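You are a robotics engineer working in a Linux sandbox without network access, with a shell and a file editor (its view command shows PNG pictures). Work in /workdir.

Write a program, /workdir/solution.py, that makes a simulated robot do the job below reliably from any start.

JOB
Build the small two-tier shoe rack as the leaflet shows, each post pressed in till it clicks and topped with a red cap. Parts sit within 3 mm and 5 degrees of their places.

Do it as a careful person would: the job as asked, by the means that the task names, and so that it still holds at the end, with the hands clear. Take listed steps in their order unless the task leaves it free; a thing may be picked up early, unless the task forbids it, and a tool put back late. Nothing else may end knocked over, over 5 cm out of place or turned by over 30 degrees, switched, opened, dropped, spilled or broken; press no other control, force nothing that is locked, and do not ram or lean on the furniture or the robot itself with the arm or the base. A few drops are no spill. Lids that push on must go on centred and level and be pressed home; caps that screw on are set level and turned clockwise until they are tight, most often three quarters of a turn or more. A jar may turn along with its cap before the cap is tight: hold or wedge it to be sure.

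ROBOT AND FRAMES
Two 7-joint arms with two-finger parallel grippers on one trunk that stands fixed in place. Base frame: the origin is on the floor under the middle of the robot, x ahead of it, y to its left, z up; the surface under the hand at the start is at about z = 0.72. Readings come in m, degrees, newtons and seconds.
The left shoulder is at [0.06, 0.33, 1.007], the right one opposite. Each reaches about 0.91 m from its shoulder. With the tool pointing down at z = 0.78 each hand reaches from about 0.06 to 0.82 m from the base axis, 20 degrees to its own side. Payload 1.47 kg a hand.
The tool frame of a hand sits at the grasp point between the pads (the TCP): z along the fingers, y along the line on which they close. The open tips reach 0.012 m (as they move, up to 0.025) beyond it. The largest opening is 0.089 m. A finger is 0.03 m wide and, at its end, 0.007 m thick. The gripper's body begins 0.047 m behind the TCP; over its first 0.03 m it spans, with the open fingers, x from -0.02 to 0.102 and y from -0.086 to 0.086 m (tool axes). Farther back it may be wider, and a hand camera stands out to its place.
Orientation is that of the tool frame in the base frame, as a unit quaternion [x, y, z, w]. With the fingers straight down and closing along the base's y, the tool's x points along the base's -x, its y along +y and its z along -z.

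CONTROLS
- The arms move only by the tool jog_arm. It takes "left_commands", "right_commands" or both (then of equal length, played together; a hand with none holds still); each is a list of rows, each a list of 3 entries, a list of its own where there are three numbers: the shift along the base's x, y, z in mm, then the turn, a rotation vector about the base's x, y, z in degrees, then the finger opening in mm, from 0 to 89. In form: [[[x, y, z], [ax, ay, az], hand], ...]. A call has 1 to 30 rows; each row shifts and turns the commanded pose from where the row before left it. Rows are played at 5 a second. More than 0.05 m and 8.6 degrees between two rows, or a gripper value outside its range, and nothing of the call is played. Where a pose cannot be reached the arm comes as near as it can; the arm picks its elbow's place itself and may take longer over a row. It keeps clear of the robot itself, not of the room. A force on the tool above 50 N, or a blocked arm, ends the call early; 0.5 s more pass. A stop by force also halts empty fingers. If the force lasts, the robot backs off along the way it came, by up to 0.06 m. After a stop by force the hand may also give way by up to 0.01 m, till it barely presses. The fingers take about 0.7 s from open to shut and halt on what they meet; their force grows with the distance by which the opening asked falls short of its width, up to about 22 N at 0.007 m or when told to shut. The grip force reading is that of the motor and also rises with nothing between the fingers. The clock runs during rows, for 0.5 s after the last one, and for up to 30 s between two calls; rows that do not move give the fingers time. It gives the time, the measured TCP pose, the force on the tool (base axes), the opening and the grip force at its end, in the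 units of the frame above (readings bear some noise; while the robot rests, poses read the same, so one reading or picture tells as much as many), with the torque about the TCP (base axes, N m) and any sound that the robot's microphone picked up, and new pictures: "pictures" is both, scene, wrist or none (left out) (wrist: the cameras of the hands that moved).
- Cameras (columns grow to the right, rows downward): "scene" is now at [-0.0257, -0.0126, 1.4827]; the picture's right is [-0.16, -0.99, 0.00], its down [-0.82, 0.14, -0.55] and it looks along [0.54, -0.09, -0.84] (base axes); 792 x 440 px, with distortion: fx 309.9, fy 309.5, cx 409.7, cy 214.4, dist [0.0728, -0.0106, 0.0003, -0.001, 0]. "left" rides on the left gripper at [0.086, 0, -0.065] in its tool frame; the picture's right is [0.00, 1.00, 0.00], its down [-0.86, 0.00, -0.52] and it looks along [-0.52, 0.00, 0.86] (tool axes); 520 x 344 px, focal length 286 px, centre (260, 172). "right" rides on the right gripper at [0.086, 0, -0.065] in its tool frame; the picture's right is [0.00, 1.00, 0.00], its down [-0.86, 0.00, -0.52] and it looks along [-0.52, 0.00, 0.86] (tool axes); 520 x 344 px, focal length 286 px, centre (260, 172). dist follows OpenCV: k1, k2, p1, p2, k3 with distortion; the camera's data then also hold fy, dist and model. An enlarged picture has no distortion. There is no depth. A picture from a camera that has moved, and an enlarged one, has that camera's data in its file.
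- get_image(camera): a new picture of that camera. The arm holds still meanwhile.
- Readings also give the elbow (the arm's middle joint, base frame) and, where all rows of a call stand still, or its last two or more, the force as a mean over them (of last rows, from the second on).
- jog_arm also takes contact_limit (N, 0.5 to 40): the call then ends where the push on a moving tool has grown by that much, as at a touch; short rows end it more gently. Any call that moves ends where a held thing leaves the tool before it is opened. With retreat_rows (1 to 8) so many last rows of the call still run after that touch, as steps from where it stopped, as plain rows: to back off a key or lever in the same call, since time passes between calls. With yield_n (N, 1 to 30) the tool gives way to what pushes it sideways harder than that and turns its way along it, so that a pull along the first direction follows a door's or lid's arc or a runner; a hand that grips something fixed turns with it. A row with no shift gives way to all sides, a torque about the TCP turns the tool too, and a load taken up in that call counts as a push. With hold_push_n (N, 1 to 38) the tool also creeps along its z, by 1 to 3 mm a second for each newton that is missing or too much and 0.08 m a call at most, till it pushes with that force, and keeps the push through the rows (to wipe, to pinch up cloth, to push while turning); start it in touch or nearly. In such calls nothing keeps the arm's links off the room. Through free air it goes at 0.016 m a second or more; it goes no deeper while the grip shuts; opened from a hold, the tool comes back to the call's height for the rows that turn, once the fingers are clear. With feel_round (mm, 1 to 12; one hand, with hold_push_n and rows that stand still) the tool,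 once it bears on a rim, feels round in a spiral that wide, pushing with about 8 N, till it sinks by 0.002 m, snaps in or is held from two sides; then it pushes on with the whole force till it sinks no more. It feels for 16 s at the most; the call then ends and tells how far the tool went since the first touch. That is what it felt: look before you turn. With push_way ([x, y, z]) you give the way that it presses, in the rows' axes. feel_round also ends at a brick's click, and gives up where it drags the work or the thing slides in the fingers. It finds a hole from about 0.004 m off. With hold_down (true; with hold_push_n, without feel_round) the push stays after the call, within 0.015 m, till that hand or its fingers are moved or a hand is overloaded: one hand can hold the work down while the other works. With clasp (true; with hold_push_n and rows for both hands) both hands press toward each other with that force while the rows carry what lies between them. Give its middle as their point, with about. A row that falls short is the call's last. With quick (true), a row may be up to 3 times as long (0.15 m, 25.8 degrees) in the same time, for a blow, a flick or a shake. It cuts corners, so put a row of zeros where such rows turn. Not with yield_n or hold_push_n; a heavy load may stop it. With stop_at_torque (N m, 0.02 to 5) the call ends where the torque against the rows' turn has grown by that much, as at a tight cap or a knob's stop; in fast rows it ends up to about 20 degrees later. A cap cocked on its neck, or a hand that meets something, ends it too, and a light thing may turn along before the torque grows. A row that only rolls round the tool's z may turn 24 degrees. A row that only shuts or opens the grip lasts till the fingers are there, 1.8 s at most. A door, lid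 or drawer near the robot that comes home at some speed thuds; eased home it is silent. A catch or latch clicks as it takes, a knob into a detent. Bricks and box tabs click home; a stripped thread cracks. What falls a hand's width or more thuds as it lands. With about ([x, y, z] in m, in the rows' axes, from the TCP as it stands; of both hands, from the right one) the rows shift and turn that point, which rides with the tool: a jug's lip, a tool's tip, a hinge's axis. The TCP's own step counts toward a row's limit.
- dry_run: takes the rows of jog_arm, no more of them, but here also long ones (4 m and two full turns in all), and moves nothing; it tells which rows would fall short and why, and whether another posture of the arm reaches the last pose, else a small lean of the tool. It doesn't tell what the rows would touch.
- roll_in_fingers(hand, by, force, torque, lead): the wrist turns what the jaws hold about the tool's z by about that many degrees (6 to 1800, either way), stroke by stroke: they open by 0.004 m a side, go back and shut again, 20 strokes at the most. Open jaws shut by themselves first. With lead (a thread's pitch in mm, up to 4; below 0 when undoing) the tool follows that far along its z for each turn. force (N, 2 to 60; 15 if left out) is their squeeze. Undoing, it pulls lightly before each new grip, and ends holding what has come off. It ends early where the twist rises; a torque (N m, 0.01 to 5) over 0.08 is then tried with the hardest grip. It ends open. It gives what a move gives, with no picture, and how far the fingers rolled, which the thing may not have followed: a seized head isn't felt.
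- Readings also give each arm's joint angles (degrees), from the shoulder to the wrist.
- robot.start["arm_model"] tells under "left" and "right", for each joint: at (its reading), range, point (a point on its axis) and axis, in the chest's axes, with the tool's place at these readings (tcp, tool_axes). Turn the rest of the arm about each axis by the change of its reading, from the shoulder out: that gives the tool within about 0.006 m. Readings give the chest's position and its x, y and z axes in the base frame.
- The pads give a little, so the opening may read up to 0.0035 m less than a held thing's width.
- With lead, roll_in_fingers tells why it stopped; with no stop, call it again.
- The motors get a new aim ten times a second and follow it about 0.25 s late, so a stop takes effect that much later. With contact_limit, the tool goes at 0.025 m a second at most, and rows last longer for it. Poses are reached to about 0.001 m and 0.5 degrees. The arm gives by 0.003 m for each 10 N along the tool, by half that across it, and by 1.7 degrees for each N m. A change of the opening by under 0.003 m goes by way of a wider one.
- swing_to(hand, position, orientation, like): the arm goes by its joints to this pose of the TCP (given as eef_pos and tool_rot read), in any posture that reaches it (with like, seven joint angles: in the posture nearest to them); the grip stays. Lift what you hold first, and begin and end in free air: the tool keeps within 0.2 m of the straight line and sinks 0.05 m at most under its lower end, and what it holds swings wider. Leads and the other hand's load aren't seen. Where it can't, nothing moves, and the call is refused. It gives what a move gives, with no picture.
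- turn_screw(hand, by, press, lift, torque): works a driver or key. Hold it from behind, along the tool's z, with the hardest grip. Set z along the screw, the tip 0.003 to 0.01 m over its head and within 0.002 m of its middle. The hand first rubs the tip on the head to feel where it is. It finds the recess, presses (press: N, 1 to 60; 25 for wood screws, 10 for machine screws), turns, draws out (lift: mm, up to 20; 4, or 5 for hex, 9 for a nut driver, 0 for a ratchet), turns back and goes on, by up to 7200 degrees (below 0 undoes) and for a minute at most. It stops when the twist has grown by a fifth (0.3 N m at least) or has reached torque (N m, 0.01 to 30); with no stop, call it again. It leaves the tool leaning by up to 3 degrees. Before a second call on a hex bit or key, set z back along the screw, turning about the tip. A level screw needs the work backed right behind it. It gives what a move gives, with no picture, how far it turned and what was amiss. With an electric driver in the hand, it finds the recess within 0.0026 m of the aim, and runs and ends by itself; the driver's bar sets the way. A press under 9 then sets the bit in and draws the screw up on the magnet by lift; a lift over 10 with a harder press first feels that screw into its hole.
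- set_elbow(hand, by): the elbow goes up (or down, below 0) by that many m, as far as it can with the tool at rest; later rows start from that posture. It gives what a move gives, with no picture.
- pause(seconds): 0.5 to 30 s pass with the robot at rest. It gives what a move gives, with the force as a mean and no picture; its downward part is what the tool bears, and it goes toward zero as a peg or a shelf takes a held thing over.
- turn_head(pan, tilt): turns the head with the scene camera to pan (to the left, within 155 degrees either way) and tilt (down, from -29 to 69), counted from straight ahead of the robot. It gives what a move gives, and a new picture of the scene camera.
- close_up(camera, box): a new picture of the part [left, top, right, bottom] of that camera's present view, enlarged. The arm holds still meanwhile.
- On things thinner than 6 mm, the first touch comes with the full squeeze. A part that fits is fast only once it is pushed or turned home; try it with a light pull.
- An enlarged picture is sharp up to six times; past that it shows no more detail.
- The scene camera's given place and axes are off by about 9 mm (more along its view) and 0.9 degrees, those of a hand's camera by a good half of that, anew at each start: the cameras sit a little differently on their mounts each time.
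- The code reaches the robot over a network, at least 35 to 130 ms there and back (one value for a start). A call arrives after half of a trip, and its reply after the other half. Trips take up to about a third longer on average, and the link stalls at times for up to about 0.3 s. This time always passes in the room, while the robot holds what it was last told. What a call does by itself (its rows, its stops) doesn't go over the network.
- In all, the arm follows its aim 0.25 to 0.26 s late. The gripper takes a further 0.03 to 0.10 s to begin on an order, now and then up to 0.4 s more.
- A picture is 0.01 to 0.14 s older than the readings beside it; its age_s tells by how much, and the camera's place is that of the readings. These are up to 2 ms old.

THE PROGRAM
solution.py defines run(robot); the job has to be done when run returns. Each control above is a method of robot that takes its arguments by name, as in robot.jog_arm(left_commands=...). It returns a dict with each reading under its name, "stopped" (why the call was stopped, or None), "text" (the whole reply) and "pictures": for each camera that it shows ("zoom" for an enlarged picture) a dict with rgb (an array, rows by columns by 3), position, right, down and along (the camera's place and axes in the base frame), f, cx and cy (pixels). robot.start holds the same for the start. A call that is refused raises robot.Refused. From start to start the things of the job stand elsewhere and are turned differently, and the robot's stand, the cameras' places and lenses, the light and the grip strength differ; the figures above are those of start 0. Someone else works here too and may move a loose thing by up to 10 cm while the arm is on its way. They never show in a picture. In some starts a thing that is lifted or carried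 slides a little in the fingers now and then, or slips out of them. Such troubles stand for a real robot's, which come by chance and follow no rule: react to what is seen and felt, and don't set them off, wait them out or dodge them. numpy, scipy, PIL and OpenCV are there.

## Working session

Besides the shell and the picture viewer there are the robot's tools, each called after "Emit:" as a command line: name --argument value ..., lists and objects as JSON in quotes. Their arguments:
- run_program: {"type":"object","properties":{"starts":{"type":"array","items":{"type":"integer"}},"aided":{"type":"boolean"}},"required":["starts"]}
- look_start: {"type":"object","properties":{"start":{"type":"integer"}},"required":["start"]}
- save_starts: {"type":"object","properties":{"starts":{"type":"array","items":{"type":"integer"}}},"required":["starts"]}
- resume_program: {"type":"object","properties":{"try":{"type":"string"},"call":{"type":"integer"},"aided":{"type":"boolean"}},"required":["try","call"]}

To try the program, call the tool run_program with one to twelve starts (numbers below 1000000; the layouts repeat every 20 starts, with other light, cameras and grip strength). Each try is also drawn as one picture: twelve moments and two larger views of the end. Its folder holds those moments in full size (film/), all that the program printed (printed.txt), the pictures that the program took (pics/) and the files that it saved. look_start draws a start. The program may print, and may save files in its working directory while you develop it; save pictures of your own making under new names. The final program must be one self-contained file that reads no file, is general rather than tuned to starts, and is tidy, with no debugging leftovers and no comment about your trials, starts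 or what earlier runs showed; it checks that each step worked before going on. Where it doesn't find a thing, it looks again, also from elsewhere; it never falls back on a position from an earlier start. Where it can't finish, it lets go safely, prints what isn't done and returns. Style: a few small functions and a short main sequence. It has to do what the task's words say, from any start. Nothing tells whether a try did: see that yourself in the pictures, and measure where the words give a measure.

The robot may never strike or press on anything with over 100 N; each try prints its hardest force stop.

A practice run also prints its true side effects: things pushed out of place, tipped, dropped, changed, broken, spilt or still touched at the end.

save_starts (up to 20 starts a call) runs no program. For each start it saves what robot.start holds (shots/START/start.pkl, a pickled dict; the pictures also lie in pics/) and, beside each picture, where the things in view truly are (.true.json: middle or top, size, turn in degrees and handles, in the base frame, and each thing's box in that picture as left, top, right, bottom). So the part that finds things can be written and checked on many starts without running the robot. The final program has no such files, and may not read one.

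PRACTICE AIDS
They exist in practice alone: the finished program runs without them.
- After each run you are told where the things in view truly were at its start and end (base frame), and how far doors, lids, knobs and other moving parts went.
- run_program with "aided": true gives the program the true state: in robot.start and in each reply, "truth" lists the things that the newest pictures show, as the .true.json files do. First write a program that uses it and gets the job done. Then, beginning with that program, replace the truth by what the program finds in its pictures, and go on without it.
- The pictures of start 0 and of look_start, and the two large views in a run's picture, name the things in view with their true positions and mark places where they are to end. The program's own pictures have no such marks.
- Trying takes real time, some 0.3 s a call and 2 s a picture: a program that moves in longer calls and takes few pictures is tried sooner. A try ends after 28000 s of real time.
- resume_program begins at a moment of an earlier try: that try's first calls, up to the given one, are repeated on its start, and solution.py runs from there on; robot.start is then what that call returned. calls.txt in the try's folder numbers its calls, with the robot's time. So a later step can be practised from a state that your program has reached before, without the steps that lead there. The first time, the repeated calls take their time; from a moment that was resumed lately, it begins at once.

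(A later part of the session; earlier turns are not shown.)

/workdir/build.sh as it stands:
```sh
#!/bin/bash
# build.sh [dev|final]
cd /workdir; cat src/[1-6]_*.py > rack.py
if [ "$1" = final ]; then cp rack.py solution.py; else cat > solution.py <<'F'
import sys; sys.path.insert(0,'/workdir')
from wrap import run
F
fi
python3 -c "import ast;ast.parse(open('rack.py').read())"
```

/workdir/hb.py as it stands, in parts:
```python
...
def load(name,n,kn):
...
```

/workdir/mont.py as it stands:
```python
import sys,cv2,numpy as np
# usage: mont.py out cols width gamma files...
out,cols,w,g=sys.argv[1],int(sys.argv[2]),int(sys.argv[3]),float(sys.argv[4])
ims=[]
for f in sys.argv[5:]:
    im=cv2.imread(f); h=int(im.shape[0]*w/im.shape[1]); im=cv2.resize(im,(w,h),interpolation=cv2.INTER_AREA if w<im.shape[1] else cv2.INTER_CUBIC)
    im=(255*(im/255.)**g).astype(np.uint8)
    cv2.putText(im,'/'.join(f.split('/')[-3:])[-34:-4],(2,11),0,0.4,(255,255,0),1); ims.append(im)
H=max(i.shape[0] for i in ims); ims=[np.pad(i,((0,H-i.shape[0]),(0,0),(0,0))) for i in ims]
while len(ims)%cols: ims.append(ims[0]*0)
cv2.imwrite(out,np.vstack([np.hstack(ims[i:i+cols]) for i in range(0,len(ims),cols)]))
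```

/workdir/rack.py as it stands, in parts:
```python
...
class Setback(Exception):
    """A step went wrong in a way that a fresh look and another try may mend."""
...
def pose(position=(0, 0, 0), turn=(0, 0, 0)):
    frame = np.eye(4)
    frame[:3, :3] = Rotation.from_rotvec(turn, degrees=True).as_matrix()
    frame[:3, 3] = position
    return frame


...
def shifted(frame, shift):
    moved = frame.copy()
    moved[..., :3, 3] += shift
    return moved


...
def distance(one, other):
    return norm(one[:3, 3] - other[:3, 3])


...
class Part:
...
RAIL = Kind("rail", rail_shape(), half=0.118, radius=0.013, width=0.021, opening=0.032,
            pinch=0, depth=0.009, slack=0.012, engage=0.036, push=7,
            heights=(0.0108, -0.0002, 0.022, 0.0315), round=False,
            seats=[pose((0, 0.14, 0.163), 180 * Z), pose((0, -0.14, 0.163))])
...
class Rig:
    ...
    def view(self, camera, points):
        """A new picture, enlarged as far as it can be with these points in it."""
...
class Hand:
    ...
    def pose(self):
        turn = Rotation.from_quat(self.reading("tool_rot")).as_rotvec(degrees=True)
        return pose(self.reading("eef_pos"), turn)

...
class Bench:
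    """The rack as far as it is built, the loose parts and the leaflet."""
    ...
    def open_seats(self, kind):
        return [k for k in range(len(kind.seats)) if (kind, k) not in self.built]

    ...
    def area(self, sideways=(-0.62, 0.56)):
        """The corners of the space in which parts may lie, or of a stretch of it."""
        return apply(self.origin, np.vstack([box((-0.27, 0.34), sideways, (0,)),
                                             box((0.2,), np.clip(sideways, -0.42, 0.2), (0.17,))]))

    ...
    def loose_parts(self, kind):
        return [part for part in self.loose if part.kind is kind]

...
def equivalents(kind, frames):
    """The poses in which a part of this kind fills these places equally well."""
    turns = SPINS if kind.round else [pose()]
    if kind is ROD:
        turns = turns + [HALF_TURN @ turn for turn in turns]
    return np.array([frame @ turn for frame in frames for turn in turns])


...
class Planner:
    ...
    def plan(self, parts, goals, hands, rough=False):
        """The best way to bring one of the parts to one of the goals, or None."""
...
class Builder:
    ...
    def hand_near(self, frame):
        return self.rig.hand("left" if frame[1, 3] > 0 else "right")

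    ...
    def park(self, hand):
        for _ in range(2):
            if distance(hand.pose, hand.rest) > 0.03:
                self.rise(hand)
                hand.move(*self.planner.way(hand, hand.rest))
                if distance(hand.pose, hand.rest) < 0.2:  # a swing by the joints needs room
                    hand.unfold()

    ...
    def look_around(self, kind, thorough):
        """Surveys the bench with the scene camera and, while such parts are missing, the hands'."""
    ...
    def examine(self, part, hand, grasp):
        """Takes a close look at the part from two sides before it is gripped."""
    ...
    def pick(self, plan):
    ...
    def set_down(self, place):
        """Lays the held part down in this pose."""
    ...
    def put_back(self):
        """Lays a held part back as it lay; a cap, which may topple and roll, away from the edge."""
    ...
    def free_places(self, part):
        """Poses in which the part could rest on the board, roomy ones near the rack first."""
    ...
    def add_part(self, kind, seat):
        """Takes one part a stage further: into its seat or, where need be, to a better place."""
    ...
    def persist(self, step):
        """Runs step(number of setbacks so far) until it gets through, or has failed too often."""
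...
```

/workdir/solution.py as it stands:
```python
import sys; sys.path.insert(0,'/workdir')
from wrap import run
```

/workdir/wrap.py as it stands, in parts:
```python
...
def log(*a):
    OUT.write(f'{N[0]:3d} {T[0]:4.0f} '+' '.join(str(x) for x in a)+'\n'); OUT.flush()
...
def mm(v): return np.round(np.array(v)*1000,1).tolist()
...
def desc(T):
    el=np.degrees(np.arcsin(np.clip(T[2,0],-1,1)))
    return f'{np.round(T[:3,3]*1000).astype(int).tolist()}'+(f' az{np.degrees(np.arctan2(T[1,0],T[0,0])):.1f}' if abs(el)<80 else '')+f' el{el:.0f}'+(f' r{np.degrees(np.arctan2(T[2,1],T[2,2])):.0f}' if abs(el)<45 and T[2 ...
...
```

```bash
cd /workdir; sed -n 200,500p src/6_*.py; cat harness4.py; cat lg.sh; nproc; free -g
```

```text
    def pick(self, plan):
        hand, part, grasp = plan.hand, plan.part, plan.grasp
        kind = part.kind
        clear, high = self.hover(plan)
        if not self.still_there(hand, part):
            hand.move(high, step=0.025)
            raise Setback(f"a {kind.name} has moved")
        if not hand.lower(0.03, force=4, step=0.003):
            hand.move(shifted(hand.pose, 0.001 * Z))
        self.bench.loose.remove(part)
        if hand.pose[2, 3] - grasp[2, 3] <= kind.slack:
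            hand.fingers(0)
        if hand.asked or not hand.holds(kind):
            self.planner.balked.append(grasp)
            hand.fingers(kind.opening)
            hand.move(clear, high, step=0.025)
            self.draw_aside(part)
            raise Setback(f"the fingers got no hold on a {kind.name}")
        self.bench.taken.append(Part(kind, part.pose))
        self.load = Load(hand, part, centred(inv(hand.pose) @ part.pose), part.pose, hand.pose)
        hand.move(clear, step=0.008)
        hand.move(high, step=0.025)
        self.check_load()

    def measure_load(self):
        """Sees how the part sits in the fingers, and whether the rack has moved."""
        hand, part, grip = self.load.hand, self.load.part, self.load.grip
        kind, tool = part.kind, hand.pose
        part.pose = tool @ grip
        views = [self.rack_view("scene", part.balls()[:, :3] + 0.03 * Z), self.rack_view(hand.side)]
        for view in views:
            view.cluttered |= view.mask_of(part.bodies(), 4)
        self.bench.follow_rack(views)
        views = views[:1] + ([] if kind is ROD else [self.part_view(hand.side, part)])
        for view in views:
            self.bench.note_clutter(view, steel=kind is ROD)
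        part.pose, share = held_pose(kind, tool, grip, views)
        self.check_load()
        if share < 0.35 or not hand.holds(kind):
            raise Setback(f"the {kind.name} in the fingers was not made out")
        was_lying = not Part(kind, self.load.place).stands
        if (kind is RAIL and notch_evidence(part.pose, views) < -0.2 or kind is POST and was_lying
                and held_pose(kind, tool, grip @ HALF_TURN, views)[1] > share + 0.08):
            raise Setback(f"the {kind.name} is the wrong way round")
        self.load.grip = inv(tool) @ part.pose

    def landing(self, frame, near=None):
        """The tool poses that bring the held part to this pose: at it, just clear, and high above."""
        load = self.load
        goals = equivalents(load.part.kind, [frame])
        cost, *poses = self.planner.landing(load.hand, load.part, load.grip, goals, near)
        if not np.isfinite(cost):
            raise Setback(f"the {load.part.kind.name} cannot be brought to its place as it is held")
        return poses

    def set_in(self, seat):
        """Puts the held part into a seat of the rack. Tells whether it went all the way home."""
        hand, kind, bench = self.load.hand, self.load.part.kind, self.bench
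        in_sight = tool_turn(180) if kind is CAP else None  # the gripper then hides it least
        for attempt in range(2 if kind is CAP else 4):  # a cap that catches tilts in the fingers
            tool, clear, high = self.landing(bench.rack @ kind.seats[seat], in_sight)
            aside = (bench.rack[:3, 3] - tool[:3, 3]) * (0, 0.35, 0) * (kind is POST)
            self.travel(hand, shifted(high, aside))
            self.measure_load()
            tool, clear, high = self.landing(bench.rack @ kind.seats[seat], hand.pose)
            self.travel(hand, high)
            self.rig.sounds.clear()
            hand.settle(shifted(tool, (kind.engage + 0.004) * Z))
            self.check_load()
            home = self.slides_in(tool, feel=attempt > 0) and self.pressed_home(tool)
            if home or not self.comes_free(clear):
                self.release(clear, high)
                return home
            hand.move(high, step=0.008)
            self.check_load()
        raise Setback(f"a {kind.name} would not go in")

    def slides_in(self, tool, feel):
        """Lowers the held part gently to near this tool pose, easing it in where it catches."""
        hand, kind = self.load.hand, self.load.part.kind

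        def caught():
            short = hand.pose[2, 3] - tool[2, 3] > (0.004 if kind is ROD else 0.006)
            return short and not self.rig.clicked()

        if hand.lower(0.012, force=kind.push - 2, step=0.001):
            hand.lower(kind.engage - 0.007, force=kind.push - 1, step=0.002)
        for ease in (False, True, True):
            if ease and caught():
                hand.press(kind.push, slide=self.way_to_give())
            sinking = True
            while caught() and sinking:
                sinking = hand.press(kind.push)
        if caught() and feel and kind is not ROD:
            hand.press(kind.push, feel_round=3)
        return not caught()

    def way_to_give(self):
        """How a caught part should shift: as a chamfer pushes it; a rod also away from its high end."""
        hand = self.load.hand
        shift = np.clip(0.0004 * hand.reading("contact_force") * (1, 1, 0), -0.002, 0.002)
        if self.load.part.kind is ROD:
            axis = (hand.pose @ self.load.grip)[:3, 0]
            lever = axis @ np.cross(Z, hand.reading("ft_torque"))
            shift -= 0.003 * np.clip(lever / 0.12, -1, 1) * axis
        return shift

    def pressed_home(self, tool):
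        hand, kind = self.load.hand, self.load.part.kind
        for force in (kind.push, 2 * kind.push):
            hand.press(force)
            if self.rig.clicked() or kind is not POST and hand.pose[2, 3] - tool[2, 3] < 0.0025:
                return True
        return False

    def comes_free(self, clear):
        """Lifts the held part bit by bit. Where it has jammed, the rack is let down again."""
        hand = self.load.hand
        for _ in range(int((clear[2, 3] - hand.pose[2, 3]) / 0.008) + 1):
            hand.play([(0.004 * Z, 0 * Z)] * 2 + [(0 * Z, 0 * Z)] * 3)
            if hand.reading("mean force")[2] < -2.5:
                hand.lower(0.03, force=6, step=0.002)
                return False
        return True

    def release(self, clear, high):
        """Takes the weight off the part, opens the fingers and rises."""
        hand, kind, self.load = self.load.hand, self.load.part.kind, None
        hand.play([(0.00025 * max(hand.reading("contact_force")[2] - 1, 0) * Z, 0 * Z)])
        hand.fingers(kind.opening)
        if abs(hand.pose[2, 1]) > 0.6:  # the part leans on the lower finger
            hand.move(hand.pose @ pose(-0.018 * Z), step=0.003)
        hand.move(shifted(hand.pose, (clear[2, 3] - hand.pose[2, 3]) * Z), high, step=0.02)

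    def set_down(self, place):
        """Lays the held part down in this pose."""
        hand, part, grip = self.load.hand, self.load.part, self.load.grip
        tool, clear, high = self.landing(place, self.load.grasp)
        self.travel(hand, high)
        hand.settle(clear)
        hand.lower(clear[2, 3] - tool[2, 3] + 0.016, force=3, step=0.002)
        self.bench.loose.append(Part(part.kind, hand.pose @ grip))
        self.release(clear, high)

    def put_back(self):
        """Lays a held part back as it lay; a cap, which may topple and roll, away from the edge."""
        load = self.load
        if not load:
            return
        self.rise(load.hand, margin=0.025)
        spots = self.free_places(load.part)[::3] if load.part.kind is CAP else []
        for spot in spots + [load.place]:
            with suppress(Setback):
                return self.set_down(shifted(load.place, (spot - load.place)[:3, 3] * (1, 1, 0)))
            if not self.load:
                return
        load.grip = inv(load.grasp) @ load.place  # as it was gripped, if not as it was last seen
        self.set_down(load.place)

    def free_places(self, part):
        """Poses in which the part could rest on the board, roomy ones near the rack first."""
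        kind, origin = part.kind, self.bench.origin
        spots = box(np.arange(-0.18, 0.1, 0.0175), np.arange(-0.35, 0.36, 0.035), (kind.radius,))
        frames = np.array([pose(spot, yaw * Z) for spot in spots for yaw in (0, 90)])
        ends = apply(frames, [-kind.half * X, kind.half * X])[..., 0]
        front = -0.12 if kind is CAP else -0.2
        frames = origin @ frames[(ends.min(1) > front) & (ends.max(1) < 0.125)]
        gaps = box_gaps(frames, kind.bulk, self.bench.balls(but=part))
        remote = norm(frames[:, :2, 3] - apply(origin, [-0.16 * X])[0, :2], axis=1)
        places = []
        for k in np.argsort(0.05 * remote - np.minimum(gaps, 0.03)):
            apart = all(distance(frames[k], place) > 0.1 for place in places)
            if gaps[k] > 0.012 and len(places) < 5 and apart:
                places.append(frames[k])
        stances = [pose(), HALF_TURN] + [UPRIGHT] * (kind is CAP)
        return [place @ stance for place in places for stance in stances]

    def choose(self, part, goals):
        """A plan that brings the part to one of the goals, or else to a place on the way there."""
        hands, kind = self.rig.hands, part.kind
        best = self.planner.plan([part], goals, hands), None
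        cost = best[0].cost if best[0] else np.inf
        self.bench.loose.remove(part)
        for place in self.free_places(part) if cost > 4 else []:
            onward = self.planner.plan([Part(kind, place)], goals, hands)
            stop = righting(part, place)
            first = onward and self.planner.plan([part], equivalents(kind, [stop]), hands, True)
            if first and first.cost + onward.cost + 1 < cost:
                best, cost = (first, stop), first.cost + onward.cost + 1
        if best[0] is None:
            self.draw_aside(part)
            raise Setback(f"a {kind.name} lies where the fingers cannot take it")
        self.bench.loose.append(part)
        return best

    def confirm(self, hand, kind, seat):
        """Looks, from up to three sides, whether a seat is filled; measures the rack anew with it."""
        bench, entry = self.bench, (kind, seat)
        bench.built += [entry] * (entry not in bench.built)
        bench.doubtful.discard(entry)
        point = (bench.rack @ kind.seats[seat])[:3, 3] - 0.04 * Z * (kind is POST)
        for turn in (0, 120, 120):
            hand = self.face(hand, point, pose(turn=turn * Z) @ hand.pose) or hand
            views = [self.rack_view("scene"), self.rack_view(hand.side)]
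            if bench.follow_rack(views) > 0.8:
                bench.calibrate(views, {"scene": (0.001, 0.1)}, FLAT_SLACK, (0.002, 0.0012))
            if bench.seated(kind, seat, views) > 0.5:
                return True
        bench.built.remove(entry)
        bench.doubtful.add(entry)
        return False

    def add_part(self, kind, seat):
        """Takes one part a stage further: into its seat or, where need be, to a better place."""
        parts = self.bench.loose_parts(kind)
        if not parts:
            self.bench.refuted.clear()
            raise Setback(f"no {kind.name} was found")
        parts = [part for part in parts if self.bench.on_rack(part)] or parts
        goals = equivalents(kind, [self.bench.rack @ kind.seats[seat]])
        plan = self.planner.plan(parts, goals, self.rig.hands)
        part = plan.part if plan else parts[0]
        self.examine(part, plan.hand if plan else self.hand_near(part.pose), plan and plan.grasp)
        plan, stop = self.choose(part, goals)
        self.pick(plan)
        if stop is not None:
            return self.set_down(stop)
        self.bench.doubtful.add((kind, seat))
        if not (self.set_in(seat) and self.confirm(plan.hand, kind, seat)):
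            raise Setback(f"a {kind.name} does not sit in its place")

    def review(self):
        """Checks the record of what is built: from afar, then closely, and in doubt by touch."""
        bench = self.bench
        for hand in self.rig.hands:
            self.park(hand)
        views = [self.rack_view("scene")]
        bench.follow_rack(views)
        for kind, seat in bench.uppermost():
            if bench.seated(kind, seat, views) < 0.45:
                self.confirm(self.hand_near(kind.seats[seat]), kind, seat)
        while bench.doubtful:
            kind, seat = bench.doubtful.pop()
            if self.press_on(Part(kind, bench.rack @ kind.seats[seat]), 1.5 * kind.push):
                bench.built.append((kind, seat))

    def persist(self, step):
        """Runs step(number of setbacks so far) until it gets through, or has failed too often."""
        for setbacks in range(ATTEMPTS + 1):
            self.planner.variety = min(0.3 * setbacks, 1.5)
            try:
                self.put_back()
                return step(setbacks)
            except Setback as setback:
                if setbacks == ATTEMPTS or self.rig.overloads > OVERLOADS:
                    raise
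                print(f"Trying again: {setback}.")

    def fill(self, kind, seat, setbacks):
        """Works at one seat for as long as it is the next, looking round first where that is due."""
        if setbacks or seat == 0 or not self.bench.loose_parts(kind):
            self.review()
            if self.bench.next_seat() == (kind, seat):
                self.look_around(kind, thorough=kind is POST or setbacks > 0)
        for _ in range(3):
            if self.bench.next_seat() != (kind, seat):
                return
            self.add_part(kind, seat)

    def build(self):
        self.persist(self.prepare)
        for _ in range(2 * sum(len(kind.seats) for kind in STEPS)):
            if not self.bench.next_seat():
                self.persist(lambda _: self.review())
            if not self.bench.next_seat():
                return
            self.persist(partial(self.fill, *self.bench.next_seat()))

    def finish(self):
        """Leaves the hands empty and clear, and says how far the job got."""
        with suppress(Setback):
            self.put_back()
        if self.load:
            hand, above = self.load.hand, shifted(self.load.grasp, 0.2 * Z)
            hand.move(above)
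            hand.lower(0.2, force=3, step=0.004)
            self.release(above, above)
        for hand in self.rig.hands if self.bench.origin is not None else ():
            self.park(hand)
        left = [f"{len(self.bench.open_seats(kind))} {kind.name}(s)" for kind in STEPS
                if self.bench.open_seats(kind)]
        print("Not fitted: " + ", ".join(left) if left else "The shoe rack is built.")


def run(robot):
    builder = Builder(robot)
    try:
        builder.build()
    except Setback as reason:
        print(f"Stopped: {reason}.")
    builder.finish()
import sys,os; sys.path.insert(0,'/workdir')
import wrap,numpy as np
from wrap import *
s=int(os.getcwd().split('start')[-1]); rng=np.random.default_rng(s+1000)
PH=[(2,.3),(2,.6),(2,1.0),(3,.15),(3,.3),(3,.5),(3,.75),(3,1.0)]
for k,n in ((('post',4),('rod',4)),(('rail',2),('rod',4)),(('post',4),('rail',2)))[s%3]:
    wrap.DROPS[k]=[(int(rng.integers(n))+1,PH[rng.integers(len(PH))])]
wrap.DROPS['cap']=[(5,PH[rng.integers(len(PH))])]
def main(p):
    ml,si,rd=Builder.measure_load,Builder.slides_in,Hand.reading
    done=set(); fake=[0]
    def measure(b):
        ml(b); key=b.bench.next_seat()
        if key==(CAP,1) and key not in done:
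            done.add(key); raise Setback('TEST put back')
    def slides(b,tool,feel):
        key=b.bench.next_seat(); h=b.load.hand
        if key==(CAP,0) and key not in done:
            done.add(key); h.lower(.012,force=8,step=.001); log('  TEST stuck',mm(h.pose[2,3]-tool[2,3])); fake[0]=h.pose[2,3]-tool[2,3]<.0075; return False
        return si(b,tool,feel)
    def reading(h,name):
        if name=='mean force' and fake[0]: fake[0]=0; return np.array([0,0,-5.])
        return rd(h,name)
    Builder.measure_load,Builder.slides_in,Hand.reading=measure,slides,reading
    rack.run(p)
def run(robot): wrap.run(robot,main)
#!/bin/bash
# lg.sh run [all]: the log without the routine lines
cd /workdir; python3 - "$@" <<'F'
import sys,re,glob
for d in sorted(glob.glob('runs/'+sys.argv[1]+'*' if '_' not in sys.argv[1] else 'runs/'+sys.argv[1])):
    print('==',d); L=open(d+'/log.txt').read().split('\n'); out=[]
    lo,hi=(int(sys.argv[2]),int(sys.argv[3])) if len(sys.argv)>3 else (0,-1)
    for l in L:
        if not l.strip(): continue
        try: n=int(l.split()[0])
        except ValueError: out.append(l); continue
        full=lo<=n<=hi
        if hi>0 and not full: continue
        if re.search(r'survey \w+ missing',l) or re.search(r'review$',l): continue
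        if not full:
            e=re.search(r'err\[([^]]*)\]',l); e=max(abs(float(x)) for x in e.group(1).split(',')) if e else 0
            f=lambda k:float(re.search(k+r' ([0-9.]+)',l).group(1)) if re.search(k+r' ([0-9.]+)',l) else 1
            if 'PICK' in l and e<1.5 and f('look')>.7 and 'via' not in l: last=l; continue
            if 'picked' in l and f('last')>.6: continue
            if ' held ' in l and 'slid [' in l and e<1.7 and max(float(x) for x in l.split('held')[1].split('slid')[0].split())>.7 and max(abs(float(x)) for x in re.search(r'slid \[([^]]*)\]',l).group(1).split(','))<2.5: continue
            if ' set ' in l and e<2 and f('conf')>.65 and max(abs(float(x)) for x in re.search(r'rack \[([^]]*)\]',l).group(1).split(','))<3: continue
            if '  short' in l and max(abs(float(x)) for x in re.search(r'\[([^]]*)\]',l).group(1).split(','))<8: continue
            if 'survey' in l and n<42 or ' cal ' in l and e<1 and f('cal')>.8: continue
        out.append(re.sub(r' J\[.*','',l) if '  short' not in l else l)
    print('\n'.join(re.sub(r'\s+',' ',x.replace(', ',','))[:150] for x in out[:int(sys.argv[4]) if len(sys.argv)>4 else 45]))
F
2
               total        used        free      shared  buff/cache   available
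Mem:               3           0           3           0           0           3
Swap:              0           0           0
```

```bash
cd /workdir; cat t34.py; cat off.py | head -40; ls runs | tail -14; ./lg.sh 034_start62 0 60 | head -20
```

```text
from off import *
import sys,io
for name in sys.argv[1:]:
    R=Run(name); n=[int(l.split()[0]) for l in open(f'runs/{name}/log.txt') if 'survey scene' in l][0]
    b=R.at(n); v=R.view(n,b); t=time.time(); b.bench.survey(v,POST)
    print('   ',name,[(desc(p.pose),round(belief(p,b.bench.note_clutter(v,but=p)),2)) for p in b.bench.loose_parts(RAIL)],round(time.time()-t,1),flush=True)
"""Offline replay helpers."""
import pickle,sys,time,wrap,rack
from wrap import *
wrap.OUT=sys.stdout; wrap.DIR='/tmp'; install()
class Run:
    def __init__(s,name):
        s.d='/workdir/runs/'+name; s.C=pickle.load(open(s.d+'/calls.pkl','rb'))
    def reply(s,n):
        r=dict(s.C[n][2]); r['pictures']={k:dict(v,rgb=cv2.imread(f'{s.d}/v/{n:03d}_{k}.jpg')[...,::-1].copy()) for k,v in (r.get('pictures') or {}).items()}
        return r
    def at(s,n,state=None):
        """A builder as it was just before call n, whose robot replays the calls from n on."""
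        class Rb:
            start=s.reply(0); Refused=RuntimeError; k=n
            def __getattr__(r,name):
                def f(**a):
                    while s.C[r.k][0]!=name: r.k+=1
                    r.k+=1; wrap.N[0]=r.k-1; return s.reply(r.k-1)
                return f
        b=Builder(Rb())
        for i in range(1,n):
            b.rig.readings.update(s.C[i][2])
            if s.C[i][0]=='turn_head': b.rig.pictures.update(s.reply(i)['pictures'])
            if 'truth' in s.C[i][2] and s.C[i][2].get('pictures'): TRUTH['t']=s.C[i][2]['truth']
        restore(b,s.C[state or n][3]); return b
    def view(s,n,b=None):
        b=b or s.at(n); b.rig.robot.k=n; return b.rig.view(s.C[n][1]['camera'],[(0.5,0,.7),(.4,.1,.7)])
033_start112
033_start115
034_start60
034_start61
034_start62
034_start63
034_start64
034_start65
034_start66
034_start67
034_start68
034_start69
034_start70
034_start71
== runs/034_start62
 35 66 cal 0.93 [469.5,-29.3,730.6] [469,-29,731] az0.0 el-0 {'l': [1.0,-1.5,-1.6],'r': [-1.9,6.4,-4.5],'s': [7.3,2.3,7.2]}
 38 66 survey scene +post[550,-375] +post[340,-375] +post[480,-375] +post[410,-375] +rail[478,-297]-0 +cap[498,-229] +cap[305,-69] +cap[287,-301] +cap
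 39 66 survey scene +rod[439,187] +rod[439,287] +rod[439,337] +rod[439,237] missing [0,1,0,0]
 43 85 PICK post 0 right 1.45 [480,-374,813] el90 yaw180 tilt-0 look 0.90 
 53 99 picked last 0.98 0.0147
 57 102 held 0.97 0.85 slid [0.8,-0.2,0.4] 0.1 yaw225 tilt1
```

```bash
cd /workdir; cat > harness5.py <<'F'
import sys,os; sys.path.insert(0,'/workdir')
import wrap,numpy as np
from wrap import *
s=int(os.getcwd().split('start')[-1])
class Done(Exception): pass
def truth(b):
    b.rig.view('scene',b.bench.area())
    log('  true',*[f"{mm(t['centre'])}y{t['yaw']:.0f}t{t['tilt']}" for t in TRUTH.get('t',[]) if 'rail' in t['name']])
def tip(b,part,angle):
    b.examine(part,b.hand_near(part.pose),None); log('  seen',desc(part.pose))
    b.bench.loose.remove(part); d=RAIL.depth; RAIL.depth=-0.002; best=None
    for place in b.free_places(part):
        stop=shifted(place@pose(turn=angle*X),0.015*Z)
        pl=b.planner.plan([part],equivalents(RAIL,[stop]),b.rig.hands,True)
        if pl and (not best or pl.cost<best[0].cost): best=pl,stop
    b.bench.loose.append(part); RAIL.depth=d
    LAST['choice']=f'TIP {angle} {best[0].cost:.2f} {desc(best[1])}'; b.pick(best[0]); b.set_down(best[1])
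    for h in b.rig.hands: b.park(h)
    truth(b); return b.bench.loose[-1]
def main(p):
    b=Builder(p); b.persist(b.prepare); b.look_around(RAIL,True)
    part=min(b.bench.loose_parts(RAIL),key=lambda q:q.pose[0,3]); other=[q for q in b.bench.loose_parts(RAIL) if q is not part]
    angles=[[56],[-56],[56,146]][s%3]
    for a in angles: part=tip(b,part,a)
    b.bench.loose.remove(part)
    lp=Bench.loose_parts; far=lambda q:all(distance(q.pose,o.pose)>.02 for o in spots); spots=[Part(RAIL,o.pose.copy()) for o in other]
    Bench.loose_parts=lambda c,k:[q for q in lp(c,k) if k is not RAIL or far(q)]
    ms=Bench.missing; Bench.missing=lambda c,k:len(c.open_seats(k))-len(lp(c,k))
    def si(b,seat): log('UPRIGHT and picked',desc(b.load.place)); b.put_back(); raise Done
    Builder.set_in=si
    sd=Builder.set_down
    def sd2(b,place):
        sd(b,place)
        for h in b.rig.hands: b.park(h)
        truth(b)
    Builder.set_down=sd2
    def step(n):
        b.look_around(RAIL,n>0)
        for _ in range(3): b.add_part(RAIL,0)
        raise Setback('three stages')
    rack.ATTEMPTS=3
    try: b.persist(step)
    except Done: print('righted')
    except Setback as e: print('gave up',e)
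def run(robot): wrap.run(robot,main)
F
./build.sh dev; cp harness5.py solution.py
```

```text
(no output)
```

Emit:
run_program --starts '[0,1,2,3,4,8]' --aided true

```text
start 0: the program ran to its end; ended at 78 s after 42 calls; force stops 0; side effects: none; picture: runs/035_start0/film.png
truly, at the start (base frame, m): notched rail middle [0.382, -0.469, 0.742], turned 85.0 degrees; notched rail middle [0.514, -0.332, 0.742], turned 92.0 degrees; steel rod middle [0.44, 0.186, 0.747], turned 0.0 degrees; steel rod middle [0.44, 0.236, 0.747], turned 0.0 degrees; steel rod middle [0.44, 0.286, 0.747], turned 0.0 degrees; steel rod middle [0.44, 0.336, 0.747], turned 0.0 degrees; red end cap middle [0.275, -0.033, 0.742], turned -86.0 degrees; red end cap middle [0.304, 0.107, 0.742], turned -153.0 degrees; red end cap middle [0.314, -0.11, 0.742], turned -21.0 degrees; red end cap middle [0.298, -0.249, 0.742], turned -161.0 degrees; round post middle [0.34, -0.375, 0.813], turned -90.0 degrees; round post middle [0.41, -0.375, 0.813], turned -90.0 degrees; round post middle [0.48, -0.375, 0.813], turned -90.0 degrees; round post middle [0.55, -0.375, 0.813], turned -90.0 degrees; lower tier middle [0.47, -0.03, 0.752], turned -90.0 degrees; shoe rack work board middle [0.44, -0.03, 0.734], turned -90.0 degrees
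truly, at the end (base frame, m): notched rail middle [0.382, -0.469, 0.742], turned 85.0 degrees; notched rail middle [0.514, -0.332, 0.742], turned 92.0 degrees; steel rod middle [0.44, 0.186, 0.747], turned 0.0 degrees; steel rod middle [0.44, 0.236, 0.747], turned 0.0 degrees; steel rod middle [0.44, 0.286, 0.747], turned 0.0 degrees; steel rod middle [0.44, 0.336, 0.747], turned 0.0 degrees; red end cap middle [0.275, -0.033, 0.742], turned -86.0 degrees; red end cap middle [0.304, 0.107, 0.742], turned -153.0 degrees; red end cap middle [0.314, -0.11, 0.742], turned -21.0 degrees; red end cap middle [0.298, -0.249, 0.742], turned -161.0 degrees; round post middle [0.34, -0.375, 0.813], turned -90.0 degrees; round post middle [0.41, -0.375, 0.813], turned -90.0 degrees; round post middle [0.48, -0.375, 0.813], turned -90.0 degrees; round post middle [0.55, -0.375, 0.813], turned -90.0 degrees; yellow duster middle [0.585, -0.598, 0.74], its own corners [[0.63, -0.502, 0.73], [0.6, -0.588, 0.72], [0.557, -0.69, 0.729], [0.575, -0.708, 0.747]], 19% lying open
CRASH

start 1: the program ran to its end; ended at 91 s after 42 calls; force stops 0; side effects: none; picture: runs/035_start1/film.png
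truly, at the start (base frame, m): notched rail middle [0.396, -0.093, 0.742], turned 81.0 degrees; notched rail middle [0.46, -0.155, 0.742], turned 90.0 degrees; steel rod middle [0.44, 0.336, 0.747], turned 0.0 degrees; steel rod middle [0.44, 0.386, 0.747], turned 0.0 degrees; steel rod middle [0.44, 0.436, 0.747], turned 0.0 degrees; steel rod middle [0.44, 0.486, 0.747], turned 0.0 degrees; red end cap middle [0.292, 0.244, 0.742], turned 38.0 degrees; red end cap middle [0.29, 0.303, 0.742], turned -3.0 degrees; red end cap middle [0.291, 0.101, 0.742], turned 103.0 degrees; red end cap middle [0.387, -0.278, 0.742], turned 56.0 degrees; round post middle [0.34, -0.225, 0.813], turned -90.0 degrees; round post middle [0.41, -0.225, 0.813], turned -90.0 degrees; round post middle [0.48, -0.225, 0.813], turned -90.0 degrees; round post middle [0.55, -0.225, 0.813], turned -90.0 degrees; lower tier middle [0.47, 0.12, 0.752], turned -90.0 degrees; yellow duster middle [0.585, -0.448, 0.74], its own corners [[0.63, -0.352, 0.73], [0.6, -0.438, 0.72], [0.557, -0.54, 0.729], [0.576, -0.558, 0.747]], 19% lying open
truly, at the end (base frame, m): notched rail middle [0.396, -0.093, 0.742], turned 81.0 degrees; notched rail middle [0.46, -0.155, 0.742], turned 90.0 degrees; steel rod middle [0.44, 0.336, 0.747], turned 0.0 degrees; steel rod middle [0.44, 0.386, 0.747], turned 0.0 degrees; steel rod middle [0.44, 0.436, 0.747], turned 0.0 degrees; steel rod middle [0.44, 0.486, 0.747], turned 0.0 degrees; red end cap middle [0.292, 0.244, 0.742], turned 38.0 degrees; red end cap middle [0.29, 0.303, 0.742], turned -3.0 degrees; red end cap middle [0.291, 0.101, 0.742], turned 103.0 degrees; red end cap middle [0.387, -0.278, 0.742], turned 56.0 degrees; round post middle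 [0.34, -0.225, 0.813], turned -90.0 degrees; round post middle [0.41, -0.225, 0.813], turned -90.0 degrees; round post middle [0.48, -0.225, 0.813], turned -90.0 degrees; round post middle [0.55, -0.225, 0.813], turned -90.0 degrees; lower tier middle [0.47, 0.12, 0.752], turned -90.0 degrees; shoe rack work board middle [0.44, 0.12, 0.734], turned -90.0 degrees
CRASH

start 2: the program ran to its end; ended at 159 s after 71 calls; force stops 0; side effects: none; picture: runs/035_start2/film.png
truly, at the start (base frame, m): notched rail middle [0.478, -0.297, 0.742], turned 90.0 degrees; notched rail middle [0.51, -0.427, 0.742], turned -85.0 degrees; steel rod middle [0.44, 0.186, 0.747], turned 0.0 degrees; steel rod middle [0.44, 0.236, 0.747], turned 0.0 degrees; steel rod middle [0.44, 0.286, 0.747], turned 0.0 degrees; steel rod middle [0.44, 0.336, 0.747], turned 0.0 degrees; red end cap middle [0.305, -0.07, 0.742], turned -116.0 degrees; red end cap middle [0.314, 0.142, 0.742], turned 52.0 degrees; red end cap middle [0.287, -0.301, 0.742], turned 133.0 degrees; red end cap middle [0.498, -0.229, 0.742], turned -156.0 degrees; round post middle [0.34, -0.375, 0.813], turned -90.0 degrees; round post middle [0.41, -0.375, 0.813], turned -90.0 degrees; round post middle [0.48, -0.375, 0.813], turned -90.0 degrees; round post middle [0.55, -0.375, 0.813], turned -90.0 degrees; yellow duster middle [0.585, -0.598, 0.74], its own corners [[0.63, -0.502, 0.73], [0.6, -0.588, 0.72], [0.557, -0.69, 0.729], [0.575, -0.708, 0.747]], 19% lying open; lower tier middle [0.47, -0.03, 0.752], turned -90.0 degrees
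truly, at the end (base frame, m): notched rail middle [0.452, -0.298, 0.744], turned -84.0 degrees; notched rail middle [0.51, -0.427, 0.742], turned -85.0 degrees; steel rod middle [0.44, 0.186, 0.747], turned 0.0 degrees; steel rod middle [0.44, 0.236, 0.747], turned 0.0 degrees; steel rod middle [0.44, 0.286, 0.747], turned 0.0 degrees; steel rod middle [0.44, 0.336, 0.747], turned 0.0 degrees; red end cap middle [0.305, -0.07, 0.742], turned -116.0 degrees; red end cap middle [0.314, 0.142, 0.742], turned 52.0 degrees; red end cap middle [0.287, -0.301, 0.742], turned 133.0 degrees; red end cap middle [0.498, -0.229, 0.742], turned -156.0 degrees; round post middle [0.34, -0.375, 0.813], turned -90.0 degrees; round post middle [0.41, -0.375, 0.813], turned -90.0 degrees; round post middle [0.48, -0.375, 0.813], turned -90.0 degrees; round post middle [0.55, -0.375, 0.813], turned -90.0 degrees; yellow duster middle [0.585, -0.598, 0.74], its own corners [[0.63, -0.502, 0.73], [0.6, -0.588, 0.72], [0.557, -0.69, 0.729], [0.575, -0.708, 0.747]], 19% lying open; lower tier middle [0.47, -0.03, 0.752], turned -90.0 degrees
CRASH

start 3: the program ran to its end; ended at 79 s after 42 calls; force stops 0; side effects: none; picture: runs/035_start3/film.png
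truly, at the start (base frame, m): notched rail middle [0.401, -0.404, 0.742], turned 84.0 degrees; notched rail middle [0.46, -0.255, 0.742], turned 90.0 degrees; steel rod middle [0.44, 0.236, 0.747], turned 0.0 degrees; steel rod middle [0.44, 0.286, 0.747], turned 0.0 degrees; steel rod middle [0.44, 0.336, 0.747], turned 0.0 degrees; steel rod middle [0.44, 0.386, 0.747], turned 0.0 degrees; red end cap middle [0.315, 0.157, 0.742], turned 41.0 degrees; red end cap middle [0.279, -0.252, 0.742], turned -88.0 degrees; red end cap middle [0.3, -0.107, 0.742], turned 93.0 degrees; red end cap middle [0.291, -0.187, 0.742], turned 141.0 degrees; round post middle [0.34, -0.325, 0.813], turned -90.0 degrees; round post middle [0.41, -0.325, 0.813], turned -90.0 degrees; round post middle [0.48, -0.325, 0.813], turned -90.0 degrees; round post middle [0.55, -0.325, 0.813], turned -90.0 degrees; lower tier middle [0.47, 0.02, 0.752], turned -90.0 degrees; shoe rack work board middle [0.44, 0.02, 0.734], turned -90.0 degrees
truly, at the end (base frame, m): notched rail middle [0.401, -0.404, 0.742], turned 84.0 degrees; notched rail middle [0.46, -0.255, 0.742], turned 90.0 degrees; steel rod middle [0.44, 0.236, 0.747], turned 0.0 degrees; steel rod middle [0.44, 0.286, 0.747], turned 0.0 degrees; steel rod middle [0.44, 0.336, 0.747], turned 0.0 degrees; steel rod middle [0.44, 0.386, 0.747], turned 0.0 degrees; red end cap middle [0.315, 0.157, 0.742], turned 41.0 degrees; red end cap middle [0.279, -0.252, 0.742], turned -88.0 degrees; red end cap middle [0.3, -0.107, 0.742], turned 93.0 degrees; red end cap middle [0.291, -0.187, 0.742], turned 141.0 degrees; round post middle [0.34, -0.325, 0.813], turned -90.0 degrees; round post middle [0.41, -0.325, 0.813], turned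 -90.0 degrees; round post middle [0.48, -0.325, 0.813], turned -90.0 degrees; round post middle [0.55, -0.325, 0.813], turned -90.0 degrees; yellow duster middle [0.585, -0.548, 0.74], its own corners [[0.63, -0.452, 0.73], [0.6, -0.538, 0.72], [0.557, -0.64, 0.729], [0.576, -0.658, 0.747]], 19% lying open
CRASH

start 4: the program ran to its end; ended at 89 s after 42 calls; force stops 0; side effects: none; picture: runs/035_start4/film.png
truly, at the start (base frame, m): notched rail middle [0.383, -0.34, 0.742], turned 84.0 degrees; notched rail middle [0.46, -0.205, 0.742], turned 90.0 degrees; steel rod middle [0.44, 0.286, 0.747], turned 0.0 degrees; steel rod middle [0.44, 0.336, 0.747], turned 0.0 degrees; steel rod middle [0.44, 0.386, 0.747], turned 0.0 degrees; steel rod middle [0.44, 0.436, 0.747], turned 0.0 degrees; red end cap middle [0.352, 0.249, 0.742], turned 85.0 degrees; red end cap middle [0.295, 0.095, 0.742], turned -112.0 degrees; red end cap middle [0.276, -0.06, 0.742], turned -162.0 degrees; red end cap middle [0.504, -0.139, 0.742], turned 111.0 degrees; round post middle [0.34, -0.275, 0.813], turned -90.0 degrees; round post middle [0.41, -0.275, 0.813], turned -90.0 degrees; round post middle [0.48, -0.275, 0.813], turned -90.0 degrees; round post middle [0.55, -0.275, 0.813], turned -90.0 degrees; lower tier middle [0.47, 0.07, 0.752], turned -90.0 degrees; shoe rack work board middle [0.44, 0.07, 0.734], turned -90.0 degrees
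truly, at the end (base frame, m): notched rail middle [0.383, -0.34, 0.742], turned 84.0 degrees; notched rail middle [0.46, -0.205, 0.742], turned 90.0 degrees; steel rod middle [0.44, 0.286, 0.747], turned 0.0 degrees; steel rod middle [0.44, 0.336, 0.747], turned 0.0 degrees; steel rod middle [0.44, 0.386, 0.747], turned 0.0 degrees; steel rod middle [0.44, 0.436, 0.747], turned 0.0 degrees; red end cap middle [0.352, 0.249, 0.742], turned 85.0 degrees; red end cap middle [0.295, 0.095, 0.742], turned -112.0 degrees; red end cap middle [0.276, -0.06, 0.742], turned -162.0 degrees; red end cap middle [0.504, -0.139, 0.742], turned 111.0 degrees; round post middle [0.34, -0.275, 0.813], turned -90.0 degrees; round post middle [0.41, -0.275, 0.813], turned -90.0 degrees; round post middle [0.48, -0.275, 0.813], turned -90.0 degrees; round post middle [0.55, -0.275, 0.813], turned -90.0 degrees; yellow duster middle [0.585, -0.498, 0.74], its own corners [[0.63, -0.402, 0.73], [0.6, -0.488, 0.72], [0.557, -0.59, 0.729], [0.576, -0.608, 0.747]], 19% lying open
CRASH

start 8: the program ran to its end; ended at 108 s after 53 calls; force stops 0; side effects: tier rail2 is still touched; picture: runs/035_start8/film.png
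truly, at the start (base frame, m): notched rail middle [0.41, -0.14, 0.742], turned -90.0 degrees; notched rail middle [0.41, -0.205, 0.742], turned 90.0 degrees; steel rod middle [0.39, 0.286, 0.747], turned 0.0 degrees; steel rod middle [0.39, 0.336, 0.747], turned 0.0 degrees; steel rod middle [0.39, 0.386, 0.747], turned 0.0 degrees; steel rod middle [0.39, 0.436, 0.747], turned 0.0 degrees; red end cap middle [0.227, 0.155, 0.742], turned -1.0 degrees; red end cap middle [0.252, 0.061, 0.742], turned 152.0 degrees; red end cap middle [0.251, 0.006, 0.742], turned -5.0 degrees; red end cap middle [0.298, -0.319, 0.742], turned 162.0 degrees; round post middle [0.29, -0.275, 0.813], turned -90.0 degrees; round post middle [0.36, -0.275, 0.813], turned -90.0 degrees; round post middle [0.43, -0.275, 0.813], turned -90.0 degrees; round post middle [0.5, -0.275, 0.813], turned -90.0 degrees; leaflet middle [0.683, 0.02, 0.853], turned -86.0 degrees; lower tier middle [0.42, 0.07, 0.752], turned -90.0 degrees
truly, at the end (base frame, m): notched rail middle [0.41, -0.14, 0.742], turned -90.0 degrees; notched rail middle [0.428, -0.207, 0.894], turned 90.0 degrees; steel rod middle [0.39, 0.286, 0.747], turned 0.0 degrees; steel rod middle [0.39, 0.336, 0.747], turned 0.0 degrees; steel rod middle [0.39, 0.386, 0.747], turned 0.0 degrees; steel rod middle [0.39, 0.436, 0.747], turned 0.0 degrees; red end cap middle [0.227, 0.155, 0.742], turned -1.0 degrees; red end cap middle [0.252, 0.061, 0.742], turned 152.0 degrees; red end cap middle [0.251, 0.006, 0.742], turned -5.0 degrees; red end cap middle [0.298, -0.319, 0.742], turned 162.0 degrees; round post middle [0.29, -0.275, 0.813], turned -90.0 degrees; round post middle [0.36, -0.275, 0.813], turned -90.0 degrees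; round post middle [0.43, -0.275, 0.813], turned -90.0 degrees; round post middle [0.5, -0.275, 0.813], turned -90.0 degrees; leaflet middle [0.683, 0.02, 0.853], turned -86.0 degrees; yellow duster middle [0.535, -0.498, 0.74], its own corners [[0.58, -0.402, 0.73], [0.55, -0.488, 0.72], [0.507, -0.59, 0.729], [0.526, -0.608, 0.747]], 19% lying open
CRASH
```

```bash
cd /workdir; for s in 0 2 8; do echo == $s; tail -22 runs/035_start$s/log.txt | cut -c1-200; done
```

```text
== 0
 37   65 survey scene +post[480,-375] +post[410,-375] +post[550,-376] +post[340,-375] +rail[514,-333]2 +rail[377,-469]-5 +cap[314,-110] +cap[304,106] +cap[298,-250] +cap[275,-33] missing [0, 0, 4, 0]
 38   65 survey scene +rod[440,286] +rod[440,236] +rod[440,336] +rod[440,186] missing [0, 0, 0, 0]
 42   78 SETBACK a rail is not where it was
 42   78    [377, -469, 741] az-5.0 el0 look 0.28 err[-5.1, -0.2, -0.9] y85
 42   78 Traceback (most recent call last):
  File "/workdir/wrap.py", line 145, in run
    try: (main or rack.run)(Proxy(robot))
         ~~~~~~~~~~~~~~~~~~^^^^^^^^^^^^^^
  File "solution.py", line 24, in main
    for a in angles: part=tip(b,part,a)
                          ~~~^^^^^^^^^^
  File "solution.py", line 10, in tip
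    b.examine(part,b.hand_near(part.pose),None); log('  seen',desc(part.pose))
    ~~~~~~~~~^^^^^^^^^^^^^^^^^^^^^^^^^^^^^^^^^^
  File "/workdir/wrap.py", line 58, in g
    try: r=f(*a,**k)
           ~^^^^^^^^
  File "/workdir/rack.py", line 1514, in examine
    raise Setback("a rail shows no notches" if seen else f"a {part.kind.name} is not where it was")
rack.Setback: a rail is not where it was

 42   78 END real 72 cpu 18
== 2
 59  137     touch 762.9 3
 67  154   true [452.0, -298.0, 744.0]y-84t90 [510.0, -427.0, 742.0]y-85t0
 71  159 SETBACK a rail shows no notches
 71  159    [451, -310, 748] az-179.6 el0 r56 look 0.13 err[-0.7, -12.2, 3.7] y-84 t90
 71  159 Traceback (most recent call last):
  File "/workdir/wrap.py", line 145, in run
    try: (main or rack.run)(Proxy(robot))
         ~~~~~~~~~~~~~~~~~~^^^^^^^^^^^^^^
  File "solution.py", line 24, in main
    for a in angles: part=tip(b,part,a)
                          ~~~^^^^^^^^^^
  File "solution.py", line 10, in tip
    b.examine(part,b.hand_near(part.pose),None); log('  seen',desc(part.pose))
    ~~~~~~~~~^^^^^^^^^^^^^^^^^^^^^^^^^^^^^^^^^^
  File "/workdir/wrap.py", line 58, in g
    try: r=f(*a,**k)
           ~^^^^^^^^
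  File "/workdir/rack.py", line 1514, in examine
    raise Setback("a rail shows no notches" if seen else f"a {part.kind.name} is not where it was")
rack.Setback: a rail shows no notches

 71  159 END real 144 cpu 33
== 8
 42   84   seen [410, -204, 742] az-0.1 el0
 42   84 PICK TIP 56 11.36 [345, -209, 759] az-180.0 el0 r56 look 0.92 err[0.1, 0.6, -0.2] y90
 53  108   picked last 0.97 0.0271 J[-7,12,23,101,-2,80,-164]
 53  108 SETBACK the rail cannot be brought to its place as it is held
 53  108 Traceback (most recent call last):
  File "/workdir/wrap.py", line 145, in run
    try: (main or rack.run)(Proxy(robot))
         ~~~~~~~~~~~~~~~~~~^^^^^^^^^^^^^^
  File "solution.py", line 24, in main
    for a in angles: part=tip(b,part,a)
                          ~~~^^^^^^^^^^
  File "solution.py", line 17, in tip
    LAST['choice']=f'TIP {angle} {best[0].cost:.2f} {desc(best[1])}'; b.pick(best[0]); b.set_down(best[1])
                                                                                       ~~~~~~~~~~^^^^^^^^^
  File "/workdir/rack.py", line 1692, in set_down
    tool, clear, high = self.landing(place, self.load.grasp)
                        ~~~~~~~~~~~~^^^^^^^^^^^^^^^^^^^^^^^^
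  File "/workdir/rack.py", line 1607, in landing
    raise Setback(f"the {load.part.kind.name} cannot be brought to its place as it is held")
rack.Setback: the rail cannot be brought to its place as it is held

 53  108 END real 96 cpu 17
```

```bash
cd /workdir; for s in 1 3 4; do echo == $s; grep -A1 SETBACK runs/035_start$s/log.txt | cut -c1-200; done; ls runs/035_start0/*.jpg; python3 mont.py m.jpg 4 420 1 runs/035_start{0,1,3,4}/dbg_042_look*.jpg
```

```text
== 1
== 3
== 4
runs/035_start0/dbg_035_cal0.jpg
runs/035_start0/dbg_035_cal1.jpg
runs/035_start0/dbg_035_cal10.jpg
runs/035_start0/dbg_035_cal2.jpg
runs/035_start0/dbg_035_cal3.jpg
runs/035_start0/dbg_035_cal4.jpg
runs/035_start0/dbg_035_cal5.jpg
runs/035_start0/dbg_035_cal6.jpg
runs/035_start0/dbg_035_cal7.jpg
runs/035_start0/dbg_035_cal8.jpg
runs/035_start0/dbg_035_cal9.jpg
runs/035_start0/dbg_037_survey0.jpg
runs/035_start0/dbg_038_survey0.jpg
runs/035_start0/dbg_042_look0.jpg
runs/035_start0/dbg_042_look1.jpg
```

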